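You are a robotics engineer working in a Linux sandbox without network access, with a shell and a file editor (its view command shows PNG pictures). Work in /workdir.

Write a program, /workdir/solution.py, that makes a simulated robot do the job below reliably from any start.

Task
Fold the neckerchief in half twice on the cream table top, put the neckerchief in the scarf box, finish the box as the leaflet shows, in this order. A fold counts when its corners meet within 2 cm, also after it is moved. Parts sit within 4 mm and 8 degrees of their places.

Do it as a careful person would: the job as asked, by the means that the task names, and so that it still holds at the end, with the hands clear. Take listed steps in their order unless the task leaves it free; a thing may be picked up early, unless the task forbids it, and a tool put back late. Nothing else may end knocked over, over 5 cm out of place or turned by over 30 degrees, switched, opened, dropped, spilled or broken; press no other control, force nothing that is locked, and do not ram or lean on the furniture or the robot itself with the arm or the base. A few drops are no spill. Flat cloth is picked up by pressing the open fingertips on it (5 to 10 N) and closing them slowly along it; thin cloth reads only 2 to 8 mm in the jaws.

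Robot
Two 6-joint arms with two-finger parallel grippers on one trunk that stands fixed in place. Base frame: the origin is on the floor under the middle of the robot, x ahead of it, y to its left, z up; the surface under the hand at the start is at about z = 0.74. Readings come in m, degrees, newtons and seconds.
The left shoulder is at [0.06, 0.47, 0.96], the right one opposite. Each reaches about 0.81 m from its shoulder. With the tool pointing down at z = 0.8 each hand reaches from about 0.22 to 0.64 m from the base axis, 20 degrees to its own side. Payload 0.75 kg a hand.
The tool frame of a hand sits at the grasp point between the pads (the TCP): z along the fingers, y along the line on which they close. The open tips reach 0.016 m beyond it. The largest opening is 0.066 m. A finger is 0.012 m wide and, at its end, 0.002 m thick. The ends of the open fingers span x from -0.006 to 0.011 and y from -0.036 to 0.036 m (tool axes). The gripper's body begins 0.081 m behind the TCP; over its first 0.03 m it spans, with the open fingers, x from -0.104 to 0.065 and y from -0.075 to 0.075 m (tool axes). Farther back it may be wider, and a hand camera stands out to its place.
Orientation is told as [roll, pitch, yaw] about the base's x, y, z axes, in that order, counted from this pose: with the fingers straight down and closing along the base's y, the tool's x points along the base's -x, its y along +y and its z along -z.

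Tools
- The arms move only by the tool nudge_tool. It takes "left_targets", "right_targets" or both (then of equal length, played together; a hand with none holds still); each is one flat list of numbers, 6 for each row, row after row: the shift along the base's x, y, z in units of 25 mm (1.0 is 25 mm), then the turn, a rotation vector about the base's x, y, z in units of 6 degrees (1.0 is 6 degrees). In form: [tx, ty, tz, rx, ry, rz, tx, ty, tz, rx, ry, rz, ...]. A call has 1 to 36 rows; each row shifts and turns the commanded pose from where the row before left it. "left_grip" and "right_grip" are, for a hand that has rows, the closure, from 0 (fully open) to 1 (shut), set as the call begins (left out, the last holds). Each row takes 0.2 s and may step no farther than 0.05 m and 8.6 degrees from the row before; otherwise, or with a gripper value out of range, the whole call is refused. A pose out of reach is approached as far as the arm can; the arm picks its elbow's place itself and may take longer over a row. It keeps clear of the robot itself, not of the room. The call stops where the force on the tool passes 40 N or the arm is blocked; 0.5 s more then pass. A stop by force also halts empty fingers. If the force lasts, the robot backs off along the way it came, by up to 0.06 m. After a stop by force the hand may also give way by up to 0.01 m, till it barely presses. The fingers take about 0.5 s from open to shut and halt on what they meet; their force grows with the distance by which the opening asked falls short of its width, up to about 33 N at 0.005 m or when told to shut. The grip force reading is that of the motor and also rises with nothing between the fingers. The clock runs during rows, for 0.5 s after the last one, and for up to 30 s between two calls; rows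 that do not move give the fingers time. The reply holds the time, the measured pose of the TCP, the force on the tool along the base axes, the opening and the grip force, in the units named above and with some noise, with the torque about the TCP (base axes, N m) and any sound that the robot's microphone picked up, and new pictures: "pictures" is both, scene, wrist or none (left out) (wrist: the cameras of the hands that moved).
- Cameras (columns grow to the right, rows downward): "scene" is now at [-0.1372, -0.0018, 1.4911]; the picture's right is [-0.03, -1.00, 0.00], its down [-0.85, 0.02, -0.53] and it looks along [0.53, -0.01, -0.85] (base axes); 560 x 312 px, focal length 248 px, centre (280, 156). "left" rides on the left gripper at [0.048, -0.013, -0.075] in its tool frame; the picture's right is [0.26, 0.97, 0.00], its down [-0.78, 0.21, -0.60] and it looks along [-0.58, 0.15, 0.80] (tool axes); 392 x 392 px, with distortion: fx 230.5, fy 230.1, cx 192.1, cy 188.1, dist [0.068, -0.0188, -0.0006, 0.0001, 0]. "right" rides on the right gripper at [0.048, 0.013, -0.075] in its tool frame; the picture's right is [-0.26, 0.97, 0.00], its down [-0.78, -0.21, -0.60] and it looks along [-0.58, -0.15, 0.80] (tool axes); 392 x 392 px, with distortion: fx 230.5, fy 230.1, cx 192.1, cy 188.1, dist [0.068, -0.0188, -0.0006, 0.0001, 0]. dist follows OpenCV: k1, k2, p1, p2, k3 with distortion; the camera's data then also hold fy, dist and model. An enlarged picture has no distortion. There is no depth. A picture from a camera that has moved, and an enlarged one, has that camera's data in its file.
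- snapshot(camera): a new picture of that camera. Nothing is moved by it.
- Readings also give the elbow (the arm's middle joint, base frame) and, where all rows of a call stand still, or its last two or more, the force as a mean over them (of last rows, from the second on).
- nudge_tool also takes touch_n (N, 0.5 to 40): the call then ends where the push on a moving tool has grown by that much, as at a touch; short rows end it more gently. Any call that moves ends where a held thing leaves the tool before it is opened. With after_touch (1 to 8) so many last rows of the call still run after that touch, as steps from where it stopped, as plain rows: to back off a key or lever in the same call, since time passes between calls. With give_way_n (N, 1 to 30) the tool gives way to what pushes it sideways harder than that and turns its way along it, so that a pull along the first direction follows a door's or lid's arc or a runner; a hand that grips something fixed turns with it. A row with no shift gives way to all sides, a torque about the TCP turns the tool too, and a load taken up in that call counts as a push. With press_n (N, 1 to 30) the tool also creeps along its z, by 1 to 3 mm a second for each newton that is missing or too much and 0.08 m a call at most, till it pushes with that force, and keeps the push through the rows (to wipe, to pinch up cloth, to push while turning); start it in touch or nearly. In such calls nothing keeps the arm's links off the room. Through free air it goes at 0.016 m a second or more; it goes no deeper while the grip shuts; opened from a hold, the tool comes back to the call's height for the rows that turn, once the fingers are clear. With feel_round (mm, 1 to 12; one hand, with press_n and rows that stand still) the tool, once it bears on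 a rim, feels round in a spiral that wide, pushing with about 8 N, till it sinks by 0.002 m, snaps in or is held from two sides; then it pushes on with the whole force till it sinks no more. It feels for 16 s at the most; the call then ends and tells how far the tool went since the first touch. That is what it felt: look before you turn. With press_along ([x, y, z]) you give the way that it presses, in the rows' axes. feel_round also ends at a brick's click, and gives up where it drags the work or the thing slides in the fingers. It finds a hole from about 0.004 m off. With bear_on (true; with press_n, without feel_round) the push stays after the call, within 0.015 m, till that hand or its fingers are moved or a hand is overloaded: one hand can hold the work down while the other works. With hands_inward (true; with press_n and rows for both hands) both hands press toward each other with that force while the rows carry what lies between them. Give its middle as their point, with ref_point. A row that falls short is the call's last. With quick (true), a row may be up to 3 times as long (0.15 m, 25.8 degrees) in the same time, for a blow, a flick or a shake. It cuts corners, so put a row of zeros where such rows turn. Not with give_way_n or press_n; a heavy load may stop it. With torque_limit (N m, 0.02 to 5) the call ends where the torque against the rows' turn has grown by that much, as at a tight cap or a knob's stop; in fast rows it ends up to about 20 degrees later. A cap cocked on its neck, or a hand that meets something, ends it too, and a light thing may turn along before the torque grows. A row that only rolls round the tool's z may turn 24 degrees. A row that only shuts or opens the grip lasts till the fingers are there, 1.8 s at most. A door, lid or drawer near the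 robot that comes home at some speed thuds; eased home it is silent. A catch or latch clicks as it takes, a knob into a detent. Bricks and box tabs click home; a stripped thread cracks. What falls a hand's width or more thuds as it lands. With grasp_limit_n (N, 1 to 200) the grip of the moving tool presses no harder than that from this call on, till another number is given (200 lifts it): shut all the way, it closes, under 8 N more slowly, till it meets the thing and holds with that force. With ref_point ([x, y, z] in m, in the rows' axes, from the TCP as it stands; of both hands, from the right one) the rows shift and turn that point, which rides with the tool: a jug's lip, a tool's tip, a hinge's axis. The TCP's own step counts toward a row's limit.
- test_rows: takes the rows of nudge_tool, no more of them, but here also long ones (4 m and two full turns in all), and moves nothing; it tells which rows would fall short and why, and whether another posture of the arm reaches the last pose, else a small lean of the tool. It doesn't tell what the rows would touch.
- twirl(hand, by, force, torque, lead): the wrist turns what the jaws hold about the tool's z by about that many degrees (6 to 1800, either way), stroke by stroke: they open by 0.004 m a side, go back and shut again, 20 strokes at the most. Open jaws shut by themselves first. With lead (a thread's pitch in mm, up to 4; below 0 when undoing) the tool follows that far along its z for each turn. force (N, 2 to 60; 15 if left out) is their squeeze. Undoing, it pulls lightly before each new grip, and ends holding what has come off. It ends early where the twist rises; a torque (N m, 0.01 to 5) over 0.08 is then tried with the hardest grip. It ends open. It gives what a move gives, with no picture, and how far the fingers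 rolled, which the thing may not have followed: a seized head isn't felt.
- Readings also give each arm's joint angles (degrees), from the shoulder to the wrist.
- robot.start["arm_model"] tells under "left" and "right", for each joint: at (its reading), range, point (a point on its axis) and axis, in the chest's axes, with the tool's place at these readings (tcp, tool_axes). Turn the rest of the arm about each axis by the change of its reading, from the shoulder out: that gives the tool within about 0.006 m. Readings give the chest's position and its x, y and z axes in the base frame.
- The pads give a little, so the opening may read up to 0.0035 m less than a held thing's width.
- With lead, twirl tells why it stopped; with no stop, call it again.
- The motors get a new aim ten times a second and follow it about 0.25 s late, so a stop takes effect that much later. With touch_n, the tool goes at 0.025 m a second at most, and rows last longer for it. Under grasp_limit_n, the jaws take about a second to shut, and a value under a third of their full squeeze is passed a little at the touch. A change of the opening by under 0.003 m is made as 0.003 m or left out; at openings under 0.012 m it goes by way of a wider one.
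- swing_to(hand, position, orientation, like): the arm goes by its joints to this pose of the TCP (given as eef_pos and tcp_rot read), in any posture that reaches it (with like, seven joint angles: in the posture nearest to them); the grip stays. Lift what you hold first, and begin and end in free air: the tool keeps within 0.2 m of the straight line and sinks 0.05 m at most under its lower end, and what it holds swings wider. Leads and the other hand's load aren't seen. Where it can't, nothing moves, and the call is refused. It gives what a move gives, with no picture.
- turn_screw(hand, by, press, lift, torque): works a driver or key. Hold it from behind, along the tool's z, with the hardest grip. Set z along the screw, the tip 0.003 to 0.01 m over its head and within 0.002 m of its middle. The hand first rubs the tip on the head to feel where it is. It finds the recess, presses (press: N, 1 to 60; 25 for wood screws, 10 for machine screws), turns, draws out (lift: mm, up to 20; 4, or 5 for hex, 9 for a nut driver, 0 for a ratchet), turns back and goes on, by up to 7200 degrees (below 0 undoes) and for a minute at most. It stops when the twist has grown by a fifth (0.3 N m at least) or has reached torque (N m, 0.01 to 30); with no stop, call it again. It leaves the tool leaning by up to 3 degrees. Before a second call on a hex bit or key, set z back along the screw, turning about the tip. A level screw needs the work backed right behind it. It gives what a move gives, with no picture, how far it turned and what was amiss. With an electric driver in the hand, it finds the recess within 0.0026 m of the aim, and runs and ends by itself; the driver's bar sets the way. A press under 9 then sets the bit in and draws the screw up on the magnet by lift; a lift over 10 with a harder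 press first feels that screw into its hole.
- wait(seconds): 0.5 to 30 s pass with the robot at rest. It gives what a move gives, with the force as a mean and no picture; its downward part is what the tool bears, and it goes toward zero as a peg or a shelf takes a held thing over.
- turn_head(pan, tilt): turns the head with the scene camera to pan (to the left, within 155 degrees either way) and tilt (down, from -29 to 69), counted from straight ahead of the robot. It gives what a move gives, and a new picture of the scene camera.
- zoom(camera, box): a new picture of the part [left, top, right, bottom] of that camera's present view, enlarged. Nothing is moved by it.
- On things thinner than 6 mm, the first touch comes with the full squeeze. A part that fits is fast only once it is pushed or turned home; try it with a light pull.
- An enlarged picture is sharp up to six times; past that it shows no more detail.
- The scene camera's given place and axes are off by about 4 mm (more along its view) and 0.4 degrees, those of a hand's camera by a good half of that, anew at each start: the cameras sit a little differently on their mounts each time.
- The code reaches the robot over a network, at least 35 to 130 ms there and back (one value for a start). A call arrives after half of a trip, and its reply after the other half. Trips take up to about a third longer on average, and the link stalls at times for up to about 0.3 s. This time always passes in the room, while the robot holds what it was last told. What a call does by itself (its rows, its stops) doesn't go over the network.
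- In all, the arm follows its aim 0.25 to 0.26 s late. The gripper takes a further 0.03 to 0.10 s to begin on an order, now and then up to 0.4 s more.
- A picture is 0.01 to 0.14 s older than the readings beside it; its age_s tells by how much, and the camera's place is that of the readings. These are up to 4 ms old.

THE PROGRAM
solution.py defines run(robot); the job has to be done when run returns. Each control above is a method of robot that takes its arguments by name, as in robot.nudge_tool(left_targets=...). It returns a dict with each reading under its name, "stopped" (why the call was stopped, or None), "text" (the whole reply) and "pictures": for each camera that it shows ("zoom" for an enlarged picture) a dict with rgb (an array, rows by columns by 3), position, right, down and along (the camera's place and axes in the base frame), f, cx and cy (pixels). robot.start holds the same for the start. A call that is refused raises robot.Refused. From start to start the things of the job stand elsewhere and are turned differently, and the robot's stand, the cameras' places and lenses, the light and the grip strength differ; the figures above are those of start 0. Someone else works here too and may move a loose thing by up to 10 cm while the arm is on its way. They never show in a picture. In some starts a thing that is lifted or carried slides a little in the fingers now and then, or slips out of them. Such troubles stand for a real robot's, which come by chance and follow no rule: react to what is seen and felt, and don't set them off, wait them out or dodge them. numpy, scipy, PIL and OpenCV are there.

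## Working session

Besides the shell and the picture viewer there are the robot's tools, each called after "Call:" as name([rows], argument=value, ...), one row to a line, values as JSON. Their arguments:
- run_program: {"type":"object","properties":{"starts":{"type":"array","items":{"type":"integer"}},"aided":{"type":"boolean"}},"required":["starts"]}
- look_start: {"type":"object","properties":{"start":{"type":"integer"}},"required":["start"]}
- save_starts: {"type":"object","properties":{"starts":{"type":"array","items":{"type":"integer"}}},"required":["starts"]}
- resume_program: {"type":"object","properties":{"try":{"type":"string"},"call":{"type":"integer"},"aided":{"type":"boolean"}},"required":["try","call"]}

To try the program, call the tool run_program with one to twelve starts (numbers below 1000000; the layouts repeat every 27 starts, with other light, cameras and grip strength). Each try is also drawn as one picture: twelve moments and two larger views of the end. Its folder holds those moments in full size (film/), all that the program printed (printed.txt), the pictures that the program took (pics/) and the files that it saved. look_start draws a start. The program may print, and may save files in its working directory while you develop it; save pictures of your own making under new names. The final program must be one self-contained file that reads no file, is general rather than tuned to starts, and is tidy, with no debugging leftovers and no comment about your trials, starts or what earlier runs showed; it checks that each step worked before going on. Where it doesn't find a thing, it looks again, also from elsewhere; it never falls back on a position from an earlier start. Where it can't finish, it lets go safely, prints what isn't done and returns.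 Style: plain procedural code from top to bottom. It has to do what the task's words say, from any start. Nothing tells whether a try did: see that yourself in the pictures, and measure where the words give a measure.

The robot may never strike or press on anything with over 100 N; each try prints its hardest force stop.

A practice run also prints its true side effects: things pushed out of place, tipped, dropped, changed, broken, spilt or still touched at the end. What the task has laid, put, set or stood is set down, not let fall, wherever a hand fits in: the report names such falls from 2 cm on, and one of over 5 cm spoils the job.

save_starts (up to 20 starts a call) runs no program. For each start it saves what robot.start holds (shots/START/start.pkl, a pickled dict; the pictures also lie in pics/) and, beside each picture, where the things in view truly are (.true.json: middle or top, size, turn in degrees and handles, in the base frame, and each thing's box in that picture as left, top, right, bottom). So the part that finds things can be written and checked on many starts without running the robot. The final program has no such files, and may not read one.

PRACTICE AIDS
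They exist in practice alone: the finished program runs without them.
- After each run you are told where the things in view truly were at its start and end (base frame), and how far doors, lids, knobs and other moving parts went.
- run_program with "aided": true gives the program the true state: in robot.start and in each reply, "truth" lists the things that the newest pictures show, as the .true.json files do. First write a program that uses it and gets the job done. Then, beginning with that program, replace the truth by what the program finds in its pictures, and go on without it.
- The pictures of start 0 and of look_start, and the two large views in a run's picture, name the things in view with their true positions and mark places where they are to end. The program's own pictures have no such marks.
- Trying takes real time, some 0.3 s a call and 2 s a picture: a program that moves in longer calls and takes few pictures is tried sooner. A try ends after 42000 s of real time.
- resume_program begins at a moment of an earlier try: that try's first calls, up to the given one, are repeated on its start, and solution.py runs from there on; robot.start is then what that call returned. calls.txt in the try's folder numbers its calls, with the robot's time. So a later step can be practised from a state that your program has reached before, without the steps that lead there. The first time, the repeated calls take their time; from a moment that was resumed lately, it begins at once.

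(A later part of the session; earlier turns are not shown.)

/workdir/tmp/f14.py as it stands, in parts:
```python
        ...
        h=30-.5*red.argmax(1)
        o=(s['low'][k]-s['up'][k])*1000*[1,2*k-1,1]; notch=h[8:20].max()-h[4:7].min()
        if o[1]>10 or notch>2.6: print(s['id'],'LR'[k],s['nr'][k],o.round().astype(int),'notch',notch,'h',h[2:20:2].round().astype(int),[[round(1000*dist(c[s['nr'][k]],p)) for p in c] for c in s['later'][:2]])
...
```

```bash
cd /workdir; sed -i 's/notch=h\[8:20\].max()-h\[4:7\].min()/notch=h[8:20].max()-np.median(h[4:7])/' tmp/f14.py; time python3 tmp/f14.py
```

```text
23_69:572 L 0 [14 -7 -2] notch 3.0 h [6 6 6 6 8 8 9 9 9] []
23_69:572 R 1 [ 7 14  5] notch 2.5 h [ 2  7 12 12 12 12 12 12 11] []
23_69:725 R 1 [ 5 11 -2] notch 9.0 h [ 2  0  4  8  9 10 10 10 10] [[10, 0, 6, 22]]
23_71:305 R 3 [  1  23 -11] notch 13.0 h [ 2  0  0  1  2 13 13 13 12] []
24_81:569 R 3 [ 0 19 -2] notch 9.5 h [-6 -4 -3  0  5  6  4  4  4] []
24_83:476 L 3 [ -3  16 -11] notch 4.5 h [-1 -1 -1  0  4  4  4  4  4] []
24_83:622 L 3 [ -2  20 -10] notch 8.0 h [-1  0 -1  0  6  8  8  7  7] [[30, 22, 20, 0], [30, 22, 20, 0]]
24_84:430 none
24_84:720 L 0 [ 23 -10  -3] notch 3.5 h [5 4 4 4 4 6 6 7 7] []
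24_84:720 R 1 [-5 17  1] notch 8.0 h [-2 -1  0  2  7  7  6  6  5] []
24_85:559 L 1 [ 1 12  7] notch 9.5 h [30 -2  0  2  7  8  8  7  6] [[23, 0, 15, 26], [23, 0, 15, 26]]
25_108:224 R 1 [-8 21  5] notch 6.5 h [-4 -2 -2  0  1  4  4  4  4] []
25_109:270 L 2 [ 8 -6 -5] notch 3.0 h [2 4 3 4 4 5 5 6 6] [[16, 17, 0, 19], [17, 13, 0, 16]]
25_110:454 L 1 [ 9 29  0] notch 3.0 h [-6 -4 -4 -4 -4 -3 -4 -3 -1] []
25_112:314 L 3 [ 8  4 -6] notch 5.5 h [-1  1  2  4  4  4  6  6  6] [[26, 12, 5, 0]]
25_113:322 L 3 [-6 14 -3] notch 10.0 h [-2 -2 -2  6  8  8  8  6  7] []
25_115:390 R 0 [ 24 -23 -14] notch 3.5 h [1 2 2 2 2 2 3 4 4] []
25_130:526 L 3 [  0  28 -11] notch 1.0 h [2 2 1 2 2 2 0 2 2] [[49, 47, 4, 0]]
25_133:320 L 0 [ 14 -14  -3] notch 5.5 h [4 4 3 3 4 5 6 8 8] [[0, 7, 9, 21], [0, 3, 2, 18]]
[-1.5, -1.0, -1.0, -1.0, -1.0, -0.5, -0.5, -0.5, -0.5, -0.5, -0.5, -0.5, -0.5, -0.5, -0.5, -0.5, -0.5, 0.0, 0.0, 0.0, 0.0, 0.0, 0.0, 0.0, 0.0, 0.0, 0.0, 0.0, 0.5, 0.5, 0.5, 0.5, 0.5, 0.5, 0.5, 0.5, 0.5, 0.5, 1.0, 1.0, 1.0, 1.0, 1.0, 1.5, 2.0, 2.0, 2.0, 2.0, 2.0, 2.0, 2.0, 2.5, 2.5, 2.5]
real	1m7.798s
user	1m2.897s
sys	0m5.124s
```

```bash
cd /workdir; cat dev/p4_gifts.py
```

```text
# ---------------------------------------------------------------- room for the hands

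PLATE = [-0.325, 0.0, 0.0, 0.5, 1.0, 0.11]  # blocks: x, y, yaw, half length, half width, height


def carton_blocks(name):
    length, width, _ = SHAPES[name][0]
    if name == "box":
        return np.array([[*W["box"], length, width, BOX_HIGH]])
    return np.array([[*W["lid"], length, width, LID_HIGH], [*W["lid"], 0.04, 0.07, 0.052]])


def box_parts():
    """The box's four walls and the insert with the pockets."""
    length, width, _ = SHAPES["box"][0]
    parts = [(x, 0, 0.002, width, BOX_HIGH) for x in (-length, length)] + [(0, y, length, 0.002, BOX_HIGH) for y in (-width, width)]
    parts += [(POCKET_ROW, 0, 0.029, width, POCKET_TOP - 0.003)]
    return np.array([[*apply(flat_frame(W["box"]), [x, y, 0])[:2], W["box"][2], *rest] for x, y, *rest in parts])


def blocks_but(*skipped):
    """All that stands in the way, but for the named things."""
    blocks = [[PLATE]] + [carton_blocks(name) for name in SHAPES if name not in skipped]
    blocks += [[[*xy, 0, 0.017, 0.017, 0.035]] for name, xy in W["gifts"].items() if name not in skipped]
    blocks += [[[*xy, 0, 0.01, 0.01, W["cloth high"]]] for xy in W["cloth"] if "cloth" not in skipped]
    return np.vstack(blocks)


def clearance(points, blocks):
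    """The least distance from the points to the blocks; below zero inside one."""
    d = np.asarray(points)[:, None] - np.c_[blocks[:, :2], W["table"] + blocks[:, 5]]
    c, s = heading(blocks[:, 2])
    out = np.stack([abs(d[..., 0] * c + d[..., 1] * s) - blocks[:, 3],
                    abs(d[..., 1] * c - d[..., 0] * s) - blocks[:, 4], d[..., 2]], -1)
    return float((np.linalg.norm(np.maximum(out, 0), axis=-1) + np.minimum(out.max(-1), 0)).min())


def gripper_points(T, width):
    fingers = [[x, side * (width / 2 + 0.002 + 0.3 * back), TIP - back] for back in (0, 0.012, 0.025, 0.045, 0.07)
               for side in (-1, 1) for x in (-0.006 - 0.1 * back, 0.008 + 0.1 * back)]
    body = [[x, y, -0.081] for x, y in ((0.02, -0.075), (0.02, 0.075), (-0.02, -0.075), (-0.02, 0.075),
                                        (0.06, -0.02), (0.06, 0.02), (0.03, 0.0))]
    return apply(T, fingers + body + [[-0.104, -0.03, -0.105], [-0.104, 0.03, -0.105]])


def touch_down(hand, force=3.0, **options):
    return still([hand], 4, press_n=force, press_along=[0, 0, -1], **options)


def lift(hands, by, **options):
    return glide({hand: [shifted(pose(hand), UP * by)] for hand in hands}, step=0.015, **options)


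def back_off(hand, by):
    """Draws the fingers back along their own line."""
    glide({hand: [shifted(pose(hand), -by * pose(hand)[:3, 2])]}, step=0.015)


def sink(hand, goal, stalls, force=14):
    """Lowers the hand in short steps straight over its goal, till it is there, has stalled so often in a row, or presses so hard.

    Steps that never go back up keep the joints' friction, and with it the hand's place, steady.
    """
    lags = []
    for _ in range(45):
        if pose(hand)[2, 3] < goal[2, 3] or len(lags) == stalls or W["reply"][hand + "_ft_force"][2] > force:
            break
        aim = between(pose(hand), goal, 0.6)
        aim[2, 3] = pose(hand)[2, 3] - 0.003
        glide({hand: [aim]}, rest=1)
        lag = pose(hand)[2, 3] - aim[2, 3]
        lags = lags + [lag] if lag > 0.0017 else []
        note("  sink", (pose(hand) - goal)[:3, 3] * 1000, W["reply"][hand + "_ft_force"])
    if lags:
        nudge({hand: [[0, 0, sum(lags), 0, 0, 0]]})


def release(hand, by=0.016):
    still([hand], 3, {hand: min(opening(hand) + by, JAWS)})
    back_off(hand, 0.06)


def set_down(hand, goal):
    """Lowers what the hand holds till it stands, with the tool at about this pose, and lets go."""
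    for room in (0.02, 0.012, 0.005):
        if pose(hand)[2, 3] > goal[2, 3] + room + 0.002:
            glide({hand: [shifted(goal, UP * room)]}, step=0.008, rest=1)
    sink(hand, shifted(goal, -0.006 * UP), 2)
    note("set down", (pose(hand) - goal)[:3, 3] * 1000)
    release(hand)


def unload():
    """Sets down, straight under the hands, a gift or the lid that they still hold."""
    for hand in HANDS:
        if opening(hand) > 0.015 and W["reply"][hand + "_gripper_force"] > 5:
            sink(hand, shifted(pose(hand), UP * (W["table"] + 0.008 - tips(hand)[2])), 3)
            release(hand)


def over_all(hand, goal, **options):
    """Takes the empty hand to a pose by a way that passes over everything on the table."""
    for T in (pose(hand), goal):
        short = W["table"] + 0.11 - apply(T, [0, 0, TIP])[2]
        high = shifted(T, UP * short)
        if short > 0.01 and reaches(hand, high):
            swing({hand: high}, step=0.035)
    swing({hand: goal}, step=0.03, **options)


# ---------------------------------------------------------------- the gifts

GIFT_SQUEEZE = 15
PUSH = 25                                   # the most that a gift is pushed into its pocket with


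def grip_pose(gift, grip):
    """The tool's pose on a gift; grip: the yaw from the gift's own, the lean, and the height over the gift's foot."""
    yaw, lean, height = grip
    point = apply(flat_frame(gift["place"], gift["height"]), [0.003 * gift["lying"], 0, height + 0.00014 * abs(lean)])
    return tool_pose(point, gift["place"][2] + yaw, lean, depth=TIP - 0.003)


def grip_width(gift, grip):
    return gift["size"][0 if round(grip[0] / 90) % 2 else 1]


def pose_cost(hand, T, width, blocks, room, margin=3.0):
    """How awkward a pose over the table is; None if the hand cannot take it and come to it along its fingers."""
    poses, points = (T, shifted(T, -0.06 * T[:3, 2]), shifted(T, UP * (0.025 + 0.005 * margin))), gripper_points(T, width)
    if points[:, 2].min() < W["table"] or not all(reaches(hand, near, margin=margin) for near in poses):
        return None
    return 0.4 * abs(solve_arm(hand, T, margin=margin)[5]) + 300 * max(room - clearance(points, blocks), 0)


def plan_grip(hand, gift, turns, leans, heights, margin=3.0):
    """The best grip among these turns, leans and heights, with its cost; the grip is None if there is none."""
    place, best = gift["place"], (None, np.inf)
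    blocks = np.vstack([blocks_but(gift["name"], "box", *["cloth"] * (gift["height"] > 0)), box_parts()])
    for yaw in turns:
        for height in heights:
            for lean in leans:
                grip = yaw, lean if abs(wrap(place[2] + yaw - outward(hand, place))) < 90 else -lean, height
                cost = pose_cost(hand, grip_pose(gift, grip), grip_width(gift, grip) + 0.02, blocks, 0.006, margin)
                if cost is not None:
                    best = min(best, (grip, cost + lean / 20 + abs(wrap(yaw, 90)) / 10 + 20 * (height - heights[0])), key=lambda choice: choice[1])
                    break
    return best


def pocket_turns(name):
    """The yaws, from a gift's own, of the grips with which the fingers have room at its pocket."""
    length, width, _ = GIFTS[name][0]
    return (0, 90, 180, 270) if length == width else (0, 180) if name == "scent bottle" else (90, 270)


def any_grip(hand, gift):
    if gift.get("wedged"):
        return plan_grip(hand, gift, (0, 180) if gift["name"] == "scent bottle" else (90, 270), [0], [0.017])
    grip, cost = plan_grip(hand, gift, range(0, 360, 15), range(0, 61, 6), (0.01, 0.017) if gift["height"] else (0.01,))
    if grip is None:                        # it may stand at the very end of the reach
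        grip, cost = plan_grip(hand, gift, range(0, 360, 15), (48, 51, 45, 54, 57), (0.01, 0.016), 0.0)
    return grip, cost


def holds(hand, width):
    return width - 0.005 < opening(hand) < width + 0.003


def place_from_close(hand, gift):
    """A gift's place in the picture of the hand that is over it; None if it is not where it was."""
    size, place, view = gift["size"], gift["place"], hand_view(hand)
    fits = [fit_gift(view, size, place[:2], pixels, gift["height"]) for _, xy, pixels in gift_patches(view, gift["name"])[:3]
            if dist(xy, place[:2]) < 0.02 + 2 * gift["height"]]
    seen, miss = min(fits, key=lambda fit: fit[1], default=(place, np.inf))
    turned = wrap(seen[2] - place[2], 90 if abs(size[0] - size[1]) < 0.002 else 180)
    note("close", gift["name"], (seen - place) * [1000, 1000, 0], turned, miss)
    if miss > (2.5 if gift["height"] else 1.4):
        return None
    place = np.r_[seen[:2], place[2] + turned]
    if abs(turned) > 20 or dist(place[:2], gift["place"][:2]) > 0.015:
        W["seen close"] = {**gift, "place": place}
        return None
    return place


def take_gift(hand, gift, grip):
    """Looks at the gift from close by and grips it. Gives the gift's frame in the tool's, or None."""
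    size, width, T = gift["size"], grip_width(gift, grip), grip_pose(gift, grip)
    over_all(hand, shifted(T, -0.06 * T[:3, 2]), grips={hand: JAWS}, rest=2, pictures="wrist")
    place = gift["place"].copy() if gift.get("wedged") else place_from_close(hand, gift)
    if place is None:
        return None
    T = grip_pose({**gift, "place": place}, grip)
    near = shifted(T, -0.03 * T[:3, 2])
    glide({hand: [near]}, step=0.015, rest=1, grips={hand: width + 0.02 + 0.0004 * abs(wrap(grip[0], 90))})
    settle({hand: near})
    glide({hand: [T]}, step=0.01, rest=1)
    if gap(pose(hand), T)[0] < 0.009:
        settle({hand: T}, 0.0015)
    note("at grip", (pose(hand) - T)[:3, 3] * 1000)
    still([hand], 5, {hand: 0}, grasp_limit_n=GIFT_SQUEEZE)
    note("gripped", opening(hand), W["reply"][hand + "_gripper_force"], (pose(hand) - T)[:3, 3] * 1000)
    if opening(hand) < min(size) - 0.006:
        release(hand, width + 0.02)
        return None
    if holds(hand, width):                  # the jaws have turned it square to themselves, and centred it
        place[2] += wrap(grip[0], 90)
    held = np.linalg.inv(pose(hand)) @ flat_frame(place, gift["height"])
    held[1, 3] = 0.0
    return held


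def low_path(hand, gift, held, now, goal):
    """Poses that carry a gift level from the frame `now` to just over its goal (x, y, yaw), no higher than need be."""
    size, blocks = gift["size"], blocks_but(gift["name"])
    start = np.r_[now[:2, 3], bearing(now[:, 0])]
    roll = [wrap(bearing(np.cross((flat_frame(place) @ np.linalg.inv(held))[:3, 1], UP)) - outward(hand, place))
            for place in (start, goal)]
    spin = roll[1] - roll[0] + outward(hand, goal) - outward(hand, start)
    count = int(max(dist(start[:2], goal[:2]) / 0.02, abs(spin) / 7)) + 2
    places = np.linspace(start, [goal[0], goal[1], start[2] + spin], count)
    heights = []
    for place in places:
        points = np.vstack([apply(flat_frame(place), block(*size[:2], 0, 0.01)),
                            gripper_points(flat_frame(place) @ np.linalg.inv(held), size[0])])
        height = 0.014
        while height < 0.12 and clearance(points + UP * height, blocks) < 0.014:
            height += 0.005
        heights.append(height)
    heights = [max(height - 0.012 * max(abs(i - k) - 1, 0) for k, height in enumerate(heights)) for i in range(count)]
    return [flat_frame(place, height) @ np.linalg.inv(held) for place, height in zip(places, heights)]


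def carry_gift(hand, gift, held, goal):
    """Carries the gift to just over its goal; False if it has left the fingers."""
    path = low_path(hand, gift, held, pose(hand) @ held, goal)
    for poses in (path[:1], path[1:]):
        glide({hand: poses}, step=0.021, rest=1)
        if opening(hand) < min(gift["size"]) - 0.006:
            return False
        settle({hand: poses[-1]}, 0.005, 1)
    if gap(pose(hand), path[-1])[0] > 0.02:
        raise Trouble(f"the way of the {gift['name']} is blocked")
    return True


def righting(T, gift, spin):
    """Poses from the grip T on that lift a lying gift, turn its top up and hold it where it then stands."""
    middle, across = above(gift["place"], gift["size"][2] / 2), np.append(heading(gift["place"][2] + 90), 0)
    steps = [(0, 0.034), *((t, 0.034) for t in np.linspace(0.2, 1, 5)), (1, gift["size"][0] / 2)]
    return [frame(above(middle, height), turn(UP * np.radians(spin * t)) @ turn(-across * np.pi / 2 * t)) @ shifted(T, -middle)
            for t, height in steps]


def plan_righting(gift):
    """(hand, grip, spin) by which a lying gift can be stood on its foot where it is; None if there is none."""
    blocks = blocks_but(gift["name"])
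    for spin in (0, 35, -35, 70, -70):
        for hand in HANDS[::-1]:
            for grip in ((0, -39, 0.009), (180, 51, 0.009), (0, -33, 0.009), (180, 57, 0.009)):
                T = grip_pose(gift, grip)
                path = [shifted(T, -0.06 * T[:3, 2]), T, *righting(T, gift, spin)]
                path.append(shifted(path[-1], -0.06 * path[-1][:3, 2]))
                if reaches(hand, *path) and min(clearance(gripper_points(T, gift["size"][1] + 0.02), blocks) for T in path) > 0.015:
                    return hand, grip, spin
    return None


def stand_up(gift, hand, grip, spin):
    held = take_gift(hand, gift, grip)
    if held is not None:
        T = pose(hand) @ held
        *path, goal = righting(pose(hand), {**gift, "place": np.r_[T[:2, 3], bearing(T[:, 0])]}, spin)
        glide({hand: path}, step=0.012, rest=1)
        if opening(hand) > min(gift["size"]) - 0.006:
            set_down(hand, goal)


def free_spot(hand, gift, grip, price, suits):
    """The place on bare table, clear of all else, to which the hand can carry the gift at the lowest price(xy)."""
    blocks, y = blocks_but(gift["name"]), table_middle()
    spots = [(price(xy), xy) for xy in np.mgrid[0.26 + ahead():0.63:0.02, y - 0.6:y + 0.61:0.02].reshape(2, -1).T
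             if 0.24 < dist(xy, shoulder(hand)[:2]) < 0.68]
    spots = [(cost + 60 * max(0.06 - room, 0), xy) for cost, xy in spots if cost < np.inf
             for room in [clearance([above(xy, 0.0)], blocks)] if room > 0.035]
    now = flat_frame(gift["place"] + [0, 0, wrap(grip[0], 90)], gift["height"])
    held = np.linalg.inv(grip_pose(gift, grip)) @ now
    choices = []
    for cost, xy in sorted(spots, key=lambda spot: spot[0])[:40]:
        for yaw in range(0, 360, 45):
            awkward = pose_cost(hand, flat_frame([*xy, yaw]) @ np.linalg.inv(held), max(gift["size"]) + 0.016, blocks, 0.015)
            if awkward is not None:
                choices.append((cost + awkward, (*xy, yaw)))
    for _, goal in sorted(choices)[:120]:
        if suits({**gift, "place": np.array(goal), "height": 0.0}) and reaches(hand, *low_path(hand, gift, held, now, goal), margin=0.0):
            return np.array(goal)
    return None


def move_gift(hand, gift, price, suits=bool):
    """Moves a gift to a free spot of the table; False if there is no way to."""
    grip = any_grip(hand, gift)[0]
    goal = None if grip is None else free_spot(hand, gift, grip, price, suits)
    note("move", hand, gift["name"], gift["place"], grip, goal)
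    if goal is None:
        return False
    held = take_gift(hand, gift, grip)
    if held is not None and carry_gift(hand, gift, held, goal):
        set_down(hand, flat_frame(goal) @ np.linalg.inv(held))
    return True


def locate_gift(name):
    """A gift that the last survey has found, from closer by; None if it is not there."""
    xy, close = W["gifts"].get(name), W.pop("seen close", None)
    if xy is not None and close is not None and close["name"] == name and dist(close["place"][:2], xy) < 0.025:
        return close
    return None if xy is None else gift_in(look_at([above(xy, 0.015)], 0.04), name, xy, 0.035)


def search_gift(name):
    """Looks with the hands' cameras for a gift that the head camera does not show."""
    for hand, xy in (("right", W["box"][:2] + [0.12, 0.0]), ("right", W["box"][:2] + [-0.05, 0.1]), ("left", W["lid"][:2] + [0.1, 0.0]),
                     ("left", (0.45, cloth_middle()))):
        poses = (aimed_pose(hand, above(xy, 0.0), outward(hand, xy), lean, 0.34) for lean in (15, 30, 0, 45))
        T = next((T for T in poses if reaches(hand, T)), None)
        if T is not None:
            swing({hand: T}, rest=2, pictures="wrist", grips={hand: JAWS})
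            gift = gift_in(hand_view(hand), name, xy, 0.3)
            park(hand)
            if gift is not None:
                return gift
    return None


def in_cloth_zone(xy, margin=0.0):
    """Whether the cloth passes here as it is spread, folded and drawn into the box."""
    x, y = xy[0] - margin, xy[1]
    return (x < 0.74 and abs(y - cloth_middle()) < 0.29 + margin) or (x < W["box"][0] + 0.25 and W["box"][1] - 0.05 - margin < y < cloth_middle())


def clear_the_table():
    """Moves the gifts that stand where the cloth is to be spread to one side."""
    stays = []
    for attempt in range(14):
        survey()
        inside = [name for name, xy in W["gifts"].items() if in_cloth_zone(xy) and stays.count(name) < 2]
        if not inside:
            return
        name = min(inside, key=lambda name: (stays.count(name), W["gifts"][name][0]))
        gift = locate_gift(name)
        hands = [] if gift is None else sorted(HANDS, key=lambda hand: any_grip(hand, gift)[1] + 1.5 * (hand == "left"))
        if not any(move_gift(hand, gift, lambda xy: np.inf if in_cloth_zone(xy, 0.03) else
                             3 * dist(xy, gift["place"][:2]) + 20 * max(dist(xy, shoulder(hand)[:2]) - 0.53, 0)) for hand in hands):
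            stays.append(name)


def pocket_place(name):
    return np.r_[apply(flat_frame(W["box"]), [POCKET_ROW, GIFTS[name][3], 0])[:2], W["box"][2] + 90]


def push_home(hand, held, goal, rim, home):
    """Sets what the hand holds over its seat, whose rim and floor are at these heights, and pushes it in."""
    def height():
        return (pose(hand) @ held)[2, 3] - W["table"]

    def seat(height):
        return flat_frame(goal, height) @ np.linalg.inv(held)

    def off(tag):  # DEV
        T = np.linalg.inv(flat_frame(goal)) @ pose(hand) @ held  # DEV
        note(tag, T[:3, 3] * 1000, np.degrees(turn_of(T[:3, :3])), W["reply"][hand + "_ft_force"], opening(hand))  # DEV
    for room in (0.022, 0.015, 0.009):
        glide({hand: [seat(min(rim + room, height() - 0.002))]}, step=0.008, rest=1)
    sink(hand, seat(rim + 0.006), 3, PUSH)
    across = np.append(heading(outward(hand, goal) + 90), 0)
    for _ in range(6):                      # the waist's friction takes up some millimetres of each correction
        aside = (seat(rim) - pose(hand))[:3, 3] @ across
        if abs(aside) > 0.0008:
            nudge({hand: [np.r_[np.clip(aside, -0.003, 0.003) * across, 0, 0, 0], np.zeros(6)]})
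    off("over")
    sink(hand, seat(home - 0.003), 3, PUSH)
    off("sunk")
    if abs(height() - rim) < 0.003:
        still([hand], 5, press_n=8, feel_round=4)
        off("felt")
        sink(hand, seat(home - 0.003), 3, PUSH)
        off("sunk")
    return height() < home + 0.006


def seat_gift(gift, grip):
    """Takes the gift with upright fingers and pushes it into its pocket; puts it back if it won't go in."""
    hand, name = "right", gift["name"]
    held = take_gift(hand, gift, grip)
    if held is not None and not holds(hand, grip_width(gift, grip)):
        release(hand)
    elif held is not None:
        goal = np.r_[pocket_place(name)[:2], W["box"][2] + (90 if name == "scent bottle" else 0) - grip[0]]
        if carry_gift(hand, gift, held, goal) and push_home(hand, held, goal, POCKET_TOP, POCKET_FLOOR):
            release(hand, 0.008)
        elif opening(hand) > min(gift["size"]) - 0.006 and carry_gift(hand, gift, held, gift["place"]):
            set_down(hand, flat_frame(gift["place"]) @ np.linalg.inv(held))


def press_down(name):
    """Pushes with shut fingertips on a gift that stands too high in its pocket."""
    top = GIFTS[name][0][2] + POCKET_FLOOR + 0.009 * (name == "scent bottle")
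    goal = tool_pose(above(pocket_place(name), top), W["box"][2])
    over_all("right", shifted(goal, UP * 0.05), grips={"right": 0.004})
    for room in (0.033, 0.024, 0.016):
        glide({"right": [shifted(goal, UP * room)]}, step=0.01, rest=1)
    sink("right", shifted(goal, -0.003 * UP), 3, PUSH)
    note("pressed down", name, (pose("right") - goal)[:3, 3] * 1000)
    back_off("right", 0.06)


def off_seat(view, name):
    """How far from down in its pocket the head camera shows a gift; one that stands too high seems to lie farther off."""
    length, width, high = GIFTS[name][0]
    pocket, sunk, least = pocket_place(name), POCKET_TOP - 0.002, np.inf
    for _, xy, pixels in gift_patches(view, name)[:2]:
        if dist(xy, pocket[:2]) < 0.04:
            place, miss = fit_gift(view, (length, width, high + POCKET_FLOOR - sunk), xy, pixels, sunk)
            note("seated?", name, (place - pocket) * [1000, 1000, 1], miss)
            least = min(least, dist(place[:2], pocket[:2]) + 0.003 * (miss > 1.3))
    return least


def close_to(x, y, weight=5):
    """A price that grows with the distance from a place."""
    return lambda xy: weight * dist(xy, (x + ahead(), y))


def pull_out(name):
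    """Takes a gift that is wedged askew in its pocket back to the table. The closing jaws right it."""
    gift = {"name": name, "size": GIFTS[name][0], "place": pocket_place(name), "height": POCKET_FLOOR + 0.002, "lying": False, "wedged": True}
    survey()
    move_gift("right", gift, close_to(0.42, W["box"][1] + 0.22))


def forward_gift(name):
    """Takes a gift one step nearer to its pocket: onto its foot, to where the right hand reaches it upright, or in."""
    survey()
    gift = locate_gift(name) or search_gift(name)
    if gift is None:
        return
    if gift["height"] == 0 and gift["lying"]:
        way = plan_righting(gift)
        note("righting", name, way)
        if way is not None:
            return stand_up(gift, *way)
    elif gift["height"] == 0:
        grip, cost = plan_grip("right", gift, pocket_turns(name), [0], [0.017])
        note("pack", name, gift["place"], grip, cost)
        if cost < 2.0:
            return seat_gift(gift, grip)
    costs = {hand: any_grip(hand, gift)[1] for hand in HANDS}
    for hand in HANDS[::-1] if costs["right"] < max(3.0, costs["left"]) else HANDS:
        if gift["lying"] and move_gift(hand, gift, close_to(0.36, W["box"][1] + 0.3), plan_righting):
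            return
        if move_gift(hand, gift, close_to(0.42, W["box"][1] + 0.22) if hand == "right" else close_to(0.33, -0.02, 15)):
            return


def pack_gifts():
    """Puts the gifts into their pockets in the leaflet's order, till all of them are seen there."""
    steps = {name: [forward_gift] for name in GIFTS}
    for attempt in range(60):
        try:
            park(*HANDS)
            box = locate_carton("box")[0]
            W["box"] = W["box"] if box is None else box
            view = look_at([above(pocket_place(name), 0.025) for name in GIFTS], 0.035)
            offs = {name: off_seat(view, name) for name in GIFTS}
            loose = [name for name in GIFTS if offs[name] > 0.003]
            name = next((name for name in loose if len(steps[name]) < 15), None)
            if name is None:
                break
            if_wedged = {forward_gift: press_down, press_down: pull_out, pull_out: forward_gift}[steps[name][-1]]
            steps[name].append(if_wedged if offs[name] < 0.012 else forward_gift)
            note("GIFT", name, steps[name][-1].__name__)
            steps[name][-1](name)
        except (Trouble, W["robot"].Refused) as trouble:
            note("TROUBLE", trouble, where())
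            free_the_hands()
    if loose:
        raise Trouble("not in its pocket: " + ", ".join(loose))
```

```bash
cd /workdir; cat tmp/bx.py; for s in 113 114; do echo == $s; grep -E "GIFT|locate_carton|carton|over |sunk|pressed down|seated|gripped|felt| move " runs/125_start$s/log.txt | awk '{print}' | sed -n '/GIFT/,$p' | cut -c1-150 | head -75; done
```

```text
import sys,glob,re,numpy as np,os
def cs(l): return np.array([float(x) for x in l.split('[')[1].split(']')[0].split()])
def show(c,o,ang):
    a=np.radians(ang); u=np.array([np.cos(a),np.sin(a),0]); v=np.array([np.sin(a),-np.cos(a),0]); c=c[o]; m=max(np.linalg.norm(c[i]-c[j]) for i in range(4) for j in range(i))
    ref=(c[1]+c[2])/2; z=c[:,2].min()
    return ' '.join('%s%d,%d%s'%(n,round((p-ref)@u),round((p-ref)@v),'^%d'%(p[2]-z) if p[2]-z>4 else '') for n,p in zip('DBCA',c))+' =%d'%m
for run in sys.argv[1:]:
 for d in sorted(glob.glob('/workdir/runs/%s_start*'%run),key=lambda d:int(d.split('start')[1])):
    if not os.path.exists(d+'/log.txt'): continue
    t=''; r=run+'_'+d.split('start')[1]; o=None
    for l in open(d+'/log.txt'):
        p=l.split()
        if len(p)<4: continue
        if p[2]=='STATE' and p[3]!='MEET':
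            last=cs(l).reshape(4,3)*1000
            if t and '|' not in t: t+=' | '+show(last,o,90).split('=')[1]
        if p[2]=='STEP' and p[3] not in('box_square','GOOD'):
            if t: print(t)
            t=''
            if p[3]=='first_fold': far=np.argsort(-last[:,0])[:2]; far=far[np.argsort(-last[far,1])]; nr=[k for k in np.argsort(-last[:,1]) if k not in far]; o=[far[0],nr[0],nr[1],far[1]]
        if o is None: continue
        if p[2]=='right' and p[4]!='MEET':
            t=r+' '+show(cs(l).reshape(4,3)*1000,o,0)
            if int(t.split('=')[1])>70: t=''
        if not t: continue
        if p[2] in('TWICE','LOW') and p[2][0]+'[' not in t: t+=' %s[%d %d]'%(p[2][0],*cs(l)[:2].round())
        if p[2]=='IN' : ib=' I[%d %d]'%tuple(cs(l).round())
        if p[2]=='BOXED' and p[3]!='MEET': t+='\n     BOX '+show(cs(l).reshape(4,3)*1000,o,90)+ib
    if t: print(t)
== 113
1015 #578 GIFT scent bottle forward_gift
1015 #582 move left scent bottle [  0.643   0.381 156.94 ] (180, 6, 0.01) [  0.38   -0.009 135.   ]
1026 #589 GIFT scent bottle forward_gift
1026 #593 move left scent bottle [  0.678   0.331 155.33 ] (180, 18, 0.01) [  0.38   -0.029 135.   ]
1042 #599 gripped 0.0202 15.5 [ 2.99  -0.879  0.203]
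1067 #618 GIFT scent bottle forward_gift
1088 #633 gripped 0.0203 12.5 [0.783 0.277 0.298]
1101 #641 over [-0.961  1.857 20.11 ] [0.435 0.036 0.224] [-2.7, -0.8, 2.1] 0.0203
1114 #655 sunk [ 2.513 -0.869  1.196] [-0.054 -0.3    0.101] [-4.9, 3.5, 15.0] 0.0202
1120 #662 seated? scent bottle [ 1.603 -4.073 -4.719] 1.8674013926598412
1120 #662 GIFT scent bottle press_down
1136 #674 pressed down scent bottle [ 0.389 -1.692  6.999]
1140 #680 seated? scent bottle [ 2.576 -3.796 -4.811] 1.6847320420785046
1140 #680 GIFT scent bottle pull_out
1140 #685 move right scent bottle [ 0.513 -0.346 89.887] (0, 0, 0.017) [ 0.42  -0.209 45.   ]
1158 #694 gripped 0.0202 16.0 [-0.261  0.105 -4.177]
1177 #711 GIFT scent bottle forward_gift
1194 #724 gripped 0.0202 15.5 [-0.411 -1.259 -1.675]
1210 #737 over [ 1.177 -1.411 21.036] [-0.332 -0.289  0.246] [-1.8, 0.4, 1.5] 0.0202
1224 #751 sunk [ 2.76  -1.43   3.281] [-0.247 -0.079  0.125] [-0.1, 5.2, 16.3] 0.0202
1230 #758 seated? scent bottle [ 2.809 -2.291 -5.415] 1.6015172506205557
1230 #758 GIFT scent bottle press_down
1244 #770 pressed down scent bottle [ 0.155 -0.621  6.699]
1249 #776 seated? scent bottle [ 2.624 -1.462 -5.301] 1.627667362120136
1249 #776 GIFT scent bottle pull_out
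1249 #781 move right scent bottle [ 0.495 -0.359 91.221] (0, 0, 0.017) [ 0.42  -0.229 45.   ]
1266 #790 gripped 0.0203 12.7 [ 0.5   -0.489 -1.717]
1286 #808 GIFT scent bottle forward_gift
1300 #820 gripped 0.0202 12.6 [-0.939  2.143  0.524]
1311 #828 over [ 0.872 -0.73  21.16 ] [-0.189 -0.082  0.319] [-2.1, -0.4, 1.9] 0.0202
1318 #835 sunk [ 1.927 -1.474 12.695] [-0.48  -0.028 -0.051] [-0.7, 1.3, 4.8] 0.0202
1336 #852 GIFT scent bottle forward_gift
1350 #864 gripped 0.0202 16.1 [-0.497  0.412 -0.865]
1361 #872 over [ 0.218 -0.103 21.64 ] [ 0.024 -0.007  0.023] [-1.5, -0.7, 1.9] 0.0202
1371 #882 sunk [1.457 0.568 3.267] [-0.102  0.097  0.189] [-9.8, -1.1, 5.2] 0.0202
1377 #889 seated? scent bottle [ 0.397 -0.345 -0.184] 0.7407103022891897
1377 #889 GIFT cedar block forward_gift
1377 #895 move left cedar block [  0.582   0.285 -16.261] (0, 0, 0.01) [  0.38   -0.009 315.   ]
1394 #903 gripped 0.0262 13.1 [ 2.255 -0.395  7.798]
1417 #922 seated? scent bottle [ 0.352 -0.266  0.467] 0.8198585455181566
1417 #922 GIFT cedar block forward_gift
1436 #937 gripped 0.0261 16.1 [-1.177 -1.586 -3.496]
1453 #949 over [-3.326 -0.431 19.457] [-0.048  0.789 -0.268] [-7.4, -2.2, 2.8] 0.0261
1463 #959 sunk [1.755 1.243 5.197] [ 0.028 -0.44   0.368] [1.4, 1.5, -0.7] 0.0262
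1468 #966 seated? scent bottle [ 0.15  -0.137 -0.216] 0.72602878972999
1468 #966 seated? cedar block [ -1.067   0.195 -88.719] 0.7406322685009525
1468 #966 GIFT ring case forward_gift
1468 #972 move left ring case [0.603 0.471 0.018] (0, 0, 0.01) [  0.38   -0.009 315.   ]
1485 #980 gripped 0.0291 15.0 [ 1.003  1.154 -1.405]
1510 #999 seated? scent bottle [ 0.232 -0.175 -0.019] 0.735805481992528
1510 #999 seated? cedar block [-0.973  0.266  1.961] 0.7363242545177785
1510 #999 GIFT ring case forward_gift
1530 #1015 gripped 0.0293 12.4 [-0.09   1.733 -0.199]
1548 #1027 over [-0.787 -0.11  19.487] [0.068 0.105 0.044] [1.0, -0.7, 1.9] 0.0293
1560 #1039 sunk [2.235 0.728 1.707] [-0.033 -0.299  0.205] [-2.4, 1.8, 13.1] 0.0291
1565 #1046 seated? scent bottle [0.356 0.003 0.47 ] 0.7512232179278121
1565 #1046 seated? cedar block [ -0.487   1.799 -89.25 ] 0.694837453087811
1565 #1046 seated? ring case [  0.808   0.338 -89.898] 1.2518787407131444
1565 #1046 GIFT guest soap forward_gift
1584 #1063 gripped 0.0354 12.8 [-0.765  1.691 -0.943]
1597 #1073 over [-0.766 -3.938 18.097] [-0.892  0.046  0.381] [-8.8, 2.0, 1.4] 0.0354
1607 #1083 sunk [0.263 3.035 2.859] [0.686 0.027 0.095] [6.4, 0.0, 4.0] 0.0354
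1612 #1090 seated? scent bottle [ 0.314 -0.09  -3.362] 0.7241489424554016
1612 #1090 seated? cedar block [ -0.215   1.798 -89.614] 0.7192733334303784
1612 #1090 seated? ring case [  1.092   0.143 -89.531] 1.2016589931841022
1612 #1090 seated? guest soap [ 0.446 -0.362  0.142] 0.776211678921327
1612 #1090 GIFT lip balm forward_gift
1630 #1105 gripped 0.0222 16.0 [-0.278  0.663 -1.92 ]
1646 #1119 over [-0.259  1.189 20.191] [-0.124  0.188  0.12 ] [-0.8, 2.2, 2.3] 0.0222
1656 #1129 sunk [-0.656 -0.654  3.443] [-0.132  0.311  0.013] [-3.5, 1.2, 8.1] 0.0221
1661 #1136 seated? scent bottle [ 0.509  0.368 -0.344] 0.6037516407035682
1661 #1136 seated? cedar block [-0.068  1.691  1.501] 0.7280390396317196
1661 #1136 seated? ring case [  1.276   0.285 -89.123] 1.0648921897145094
1661 #1136 seated? guest soap [ 0.537 -0.21   0.219] 0.8523476333084037
1661 #1136 seated? lip balm [ -0.898  -0.379 -86.619] 0.8550073989250535
== 114
803 #520 GIFT scent bottle forward_gift
803 #526 move left scent bottle [ 0.56   0.301 90.234] (270, 0, 0.01) [ 0.34 -0.02 45.  ]
822 #531 gripped 0.0381 13.0 [-3.372  1.885 -3.922]
845 #549 GIFT scent bottle forward_gift
862 #561 gripped 0.0203 12.8 [-0.261 -0.162  1.118]
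877 #570 over [-0.208 -0.04  20.896] [ 0.007  0.101 -0.136] [1.6, -0.5, 2.3] 0.0203
886 #579 sunk [ 4.462 -1.075  8.296] [-0.422 -0.323  0.07 ] [2.3, 4.1, 7.9] 0.0203
892 #586 seated? scent bottle [ 1.874 -1.404 -6.475] 1.8527231974450886
892 #586 GIFT scent bottle press_down
908 #598 pressed down scent bottle [0.675 0.042 6.974]
912 #604 seated? scent bottle [ 2.571 -1.028 -5.853] 1.708810448524581
912 #604 GIFT scent bottle pull_out
912 #609 move right scent bottle [ 0.502 -0.395 90.547] (0, 0, 0.017) [ 0.42 -0.26 45.  ]
930 #617 gripped 0.0203 12.2 [-1.881 -0.225 -3.384]
952 #637 GIFT scent bottle forward_gift
968 #651 gripped 0.0203 13.0 [ 2.065 -0.228 -1.521]
979 #659 over [-0.426 -0.696 21.452] [-0.094 -0.114 -0.186] [-0.2, -0.2, 2.6] 0.0203
989 #669 sunk [ 0.838 -0.068  4.101] [-0.008  0.082  0.007] [-0.3, -1.2, 5.8] 0.0203
995 #676 seated? scent bottle [ 1.525 -0.465  0.463] 0.7897329623485748
995 #676 GIFT cedar block forward_gift
1012 #690 gripped 0.0 14.3 [-0.699  0.689 -1.569]
1018 #697 seated? scent bottle [ 1.498 -0.48   0.462] 0.750396281594922
1018 #697 GIFT cedar block forward_gift
1035 #713 gripped 0.0262 12.6 [ 0.61   0.833 -0.622]
1050 #725 over [ 0.379 -0.955 19.111] [-0.491 -0.304 -0.061] [-1.3, -0.8, 1.8] 0.0262
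1064 #738 sunk [0.946 0.271 2.685] [-0.171 -0.33   0.046] [5.0, 1.2, 9.1] 0.0262
1069 #745 seated? scent bottle [ 1.91  -0.445  0.192] 0.8051010595028367
1069 #745 seated? cedar block [  0.883   0.82  -89.07 ] 1.9285706790546138
1069 #745 GIFT cedar block press_down
1085 #757 pressed down cedar block [ 0.572 -0.4    9.382]
1089 #763 seated? scent bottle [ 1.839 -0.41   0.024] 0.7747539883270222
1089 #763 seated? cedar block [  0.742   0.739 -89.205] 1.8671508293345076
1089 #763 GIFT cedar block pull_out
1089 #768 move right cedar block [ 0.483 -0.444 91.632] (270, 0, 0.017) [  0.42  -0.26 135.  ]
1107 #777 gripped 0.0262 15.8 [-0.41   0.431 -1.964]
1130 #797 seated? scent bottle [1.594 0.12  0.33 ] 0.7450707704872298
1130 #797 GIFT cedar block forward_gift
1147 #811 gripped 0.0262 12.2 [ 1.275 -0.195 -0.539]
1158 #819 over [-4.487 -0.706 20.176] [0.02  0.718 0.216] [-4.1, 0.6, 2.4] 0.0262
1169 #829 sunk [ 0.726 -0.035  2.948] [ 0.089 -0.092  0.184] [-0.1, 0.5, 3.4] 0.0262
1175 #836 seated? scent bottle [ 1.91  -0.492  0.613] 0.8180826520581271
1175 #836 seated? cedar block [ -1.205   0.676 -88.42 ] 0.7850929677964021
1175 #836 GIFT ring case forward_gift
1175 #842 move left ring case [ 0.551  0.394 55.983] (270, 0, 0.01) [ 0.34 -0.02 45.  ]
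1193 #851 gripped 0.0294 12.4 [ 1.637  0.541 -3.108]
1216 #868 seated? scent bottle [ 1.714 -0.486  0.222] 0.809429234213871
1216 #868 seated? cedar block [ -1.327   0.762 -88.327] 0.7172555706218615
1216 #868 GIFT ring case forward_gift
1232 #879 gripped 0.0294 12.2 [-0.355 -0.771 -1.349]
1247 #887 over [-0.202  0.192 20.78 ] [0.163 0.108 0.02 ] [-1.7, 0.8, 3.1] 0.0294
1252 #892 sunk [ 0.077 -0.273 16.543] [ 0.011 -0.291  0.063] [-2.1, -0.3, 5.2] 0.0294
1269 #893 felt [-1.29  -0.77  12.317] [ 0.054 -1.004  0.286] [-2.3, -2.0, 10.1] 0.0294
1276 #900 sunk [-0.055 -0.671  2.911] [-0.049  0.121 -0.186] [-7.1, -2.0, 16.9] 0.0294
1281 #907 seated? scent bottle [ 1.796 -0.492 -2.536] 0.7972536943367545
1281 #907 seated? cedar block [ -1.06    0.862 -88.127] 0.8438512009446809
1281 #907 seated? ring case [  0.25   -0.465 -88.889] 0.929797159430792
1281 #907 GIFT guest soap forward_gift
1297 #922 gripped 0.0353 12.6 [ 0.385 -0.257 -1.686]
1308 #930 over [ 0.767  1.932 19.45 ] [ 0.299  0.022 -0.029] [-1.3, 0.2, 2.7] 0.0353
1318 #940 sunk [-0.142 -2.362  3.912] [-0.597  0.148  0.034] [7.3, -0.9, 2.3] 0.035
1324 #947 seated? scent bottle [ 1.843 -0.679 -3.069] 0.8650813763023931
1324 #947 seated? cedar block [-1.105  0.323  1.83 ] 0.922323658013156
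1324 #947 seated? ring case [  0.289  -0.777 -89.294] 0.9068130860788585
1324 #947 seated? guest soap [ 0.267 -0.723  0.233] 0.6482280251460573
1324 #947 GIFT lip balm forward_gift
1339 #961 gripped 0.0224 12.3 [ 0.044  0.904 -1.634]
1353 #972 over [ 0.132 -0.695 19.308] [-0.336 -0.07  -0.05 ] [0.7, 0.3, 2.5] 0.0224
1363 #982 sunk [-0.537 -0.282  3.621] [ 0.066 -0.005  0.378] [-4.9, 1.0, 7.8] 0.0224
1368 #989 seated? scent bottle [1.631 0.881 0.148] 0.6800049025006397
1368 #989 seated? cedar block [ -0.731   0.894 -87.61 ] 0.8484027577030763
1368 #989 seated? ring case [0.261 0.917 1.05 ] 0.6064545066135678
1368 #989 seated? guest soap [0.403 0.67  0.027] 0.5517049745258836
1368 #989 seated? lip balm [ -0.134   0.433 -88.461] 0.524942935195008
1439 #1046 over [-0.537  0.444 43.635] [-0.044 -0.034 -0.099] [1.4, 0.2, 2.5] 0.0262
1450 #1057 sunk [-1.435 -0.679 20.147] [0.046 0.241 0.21 ] [-6.6, 0.7, 14.2] 0.0262
```

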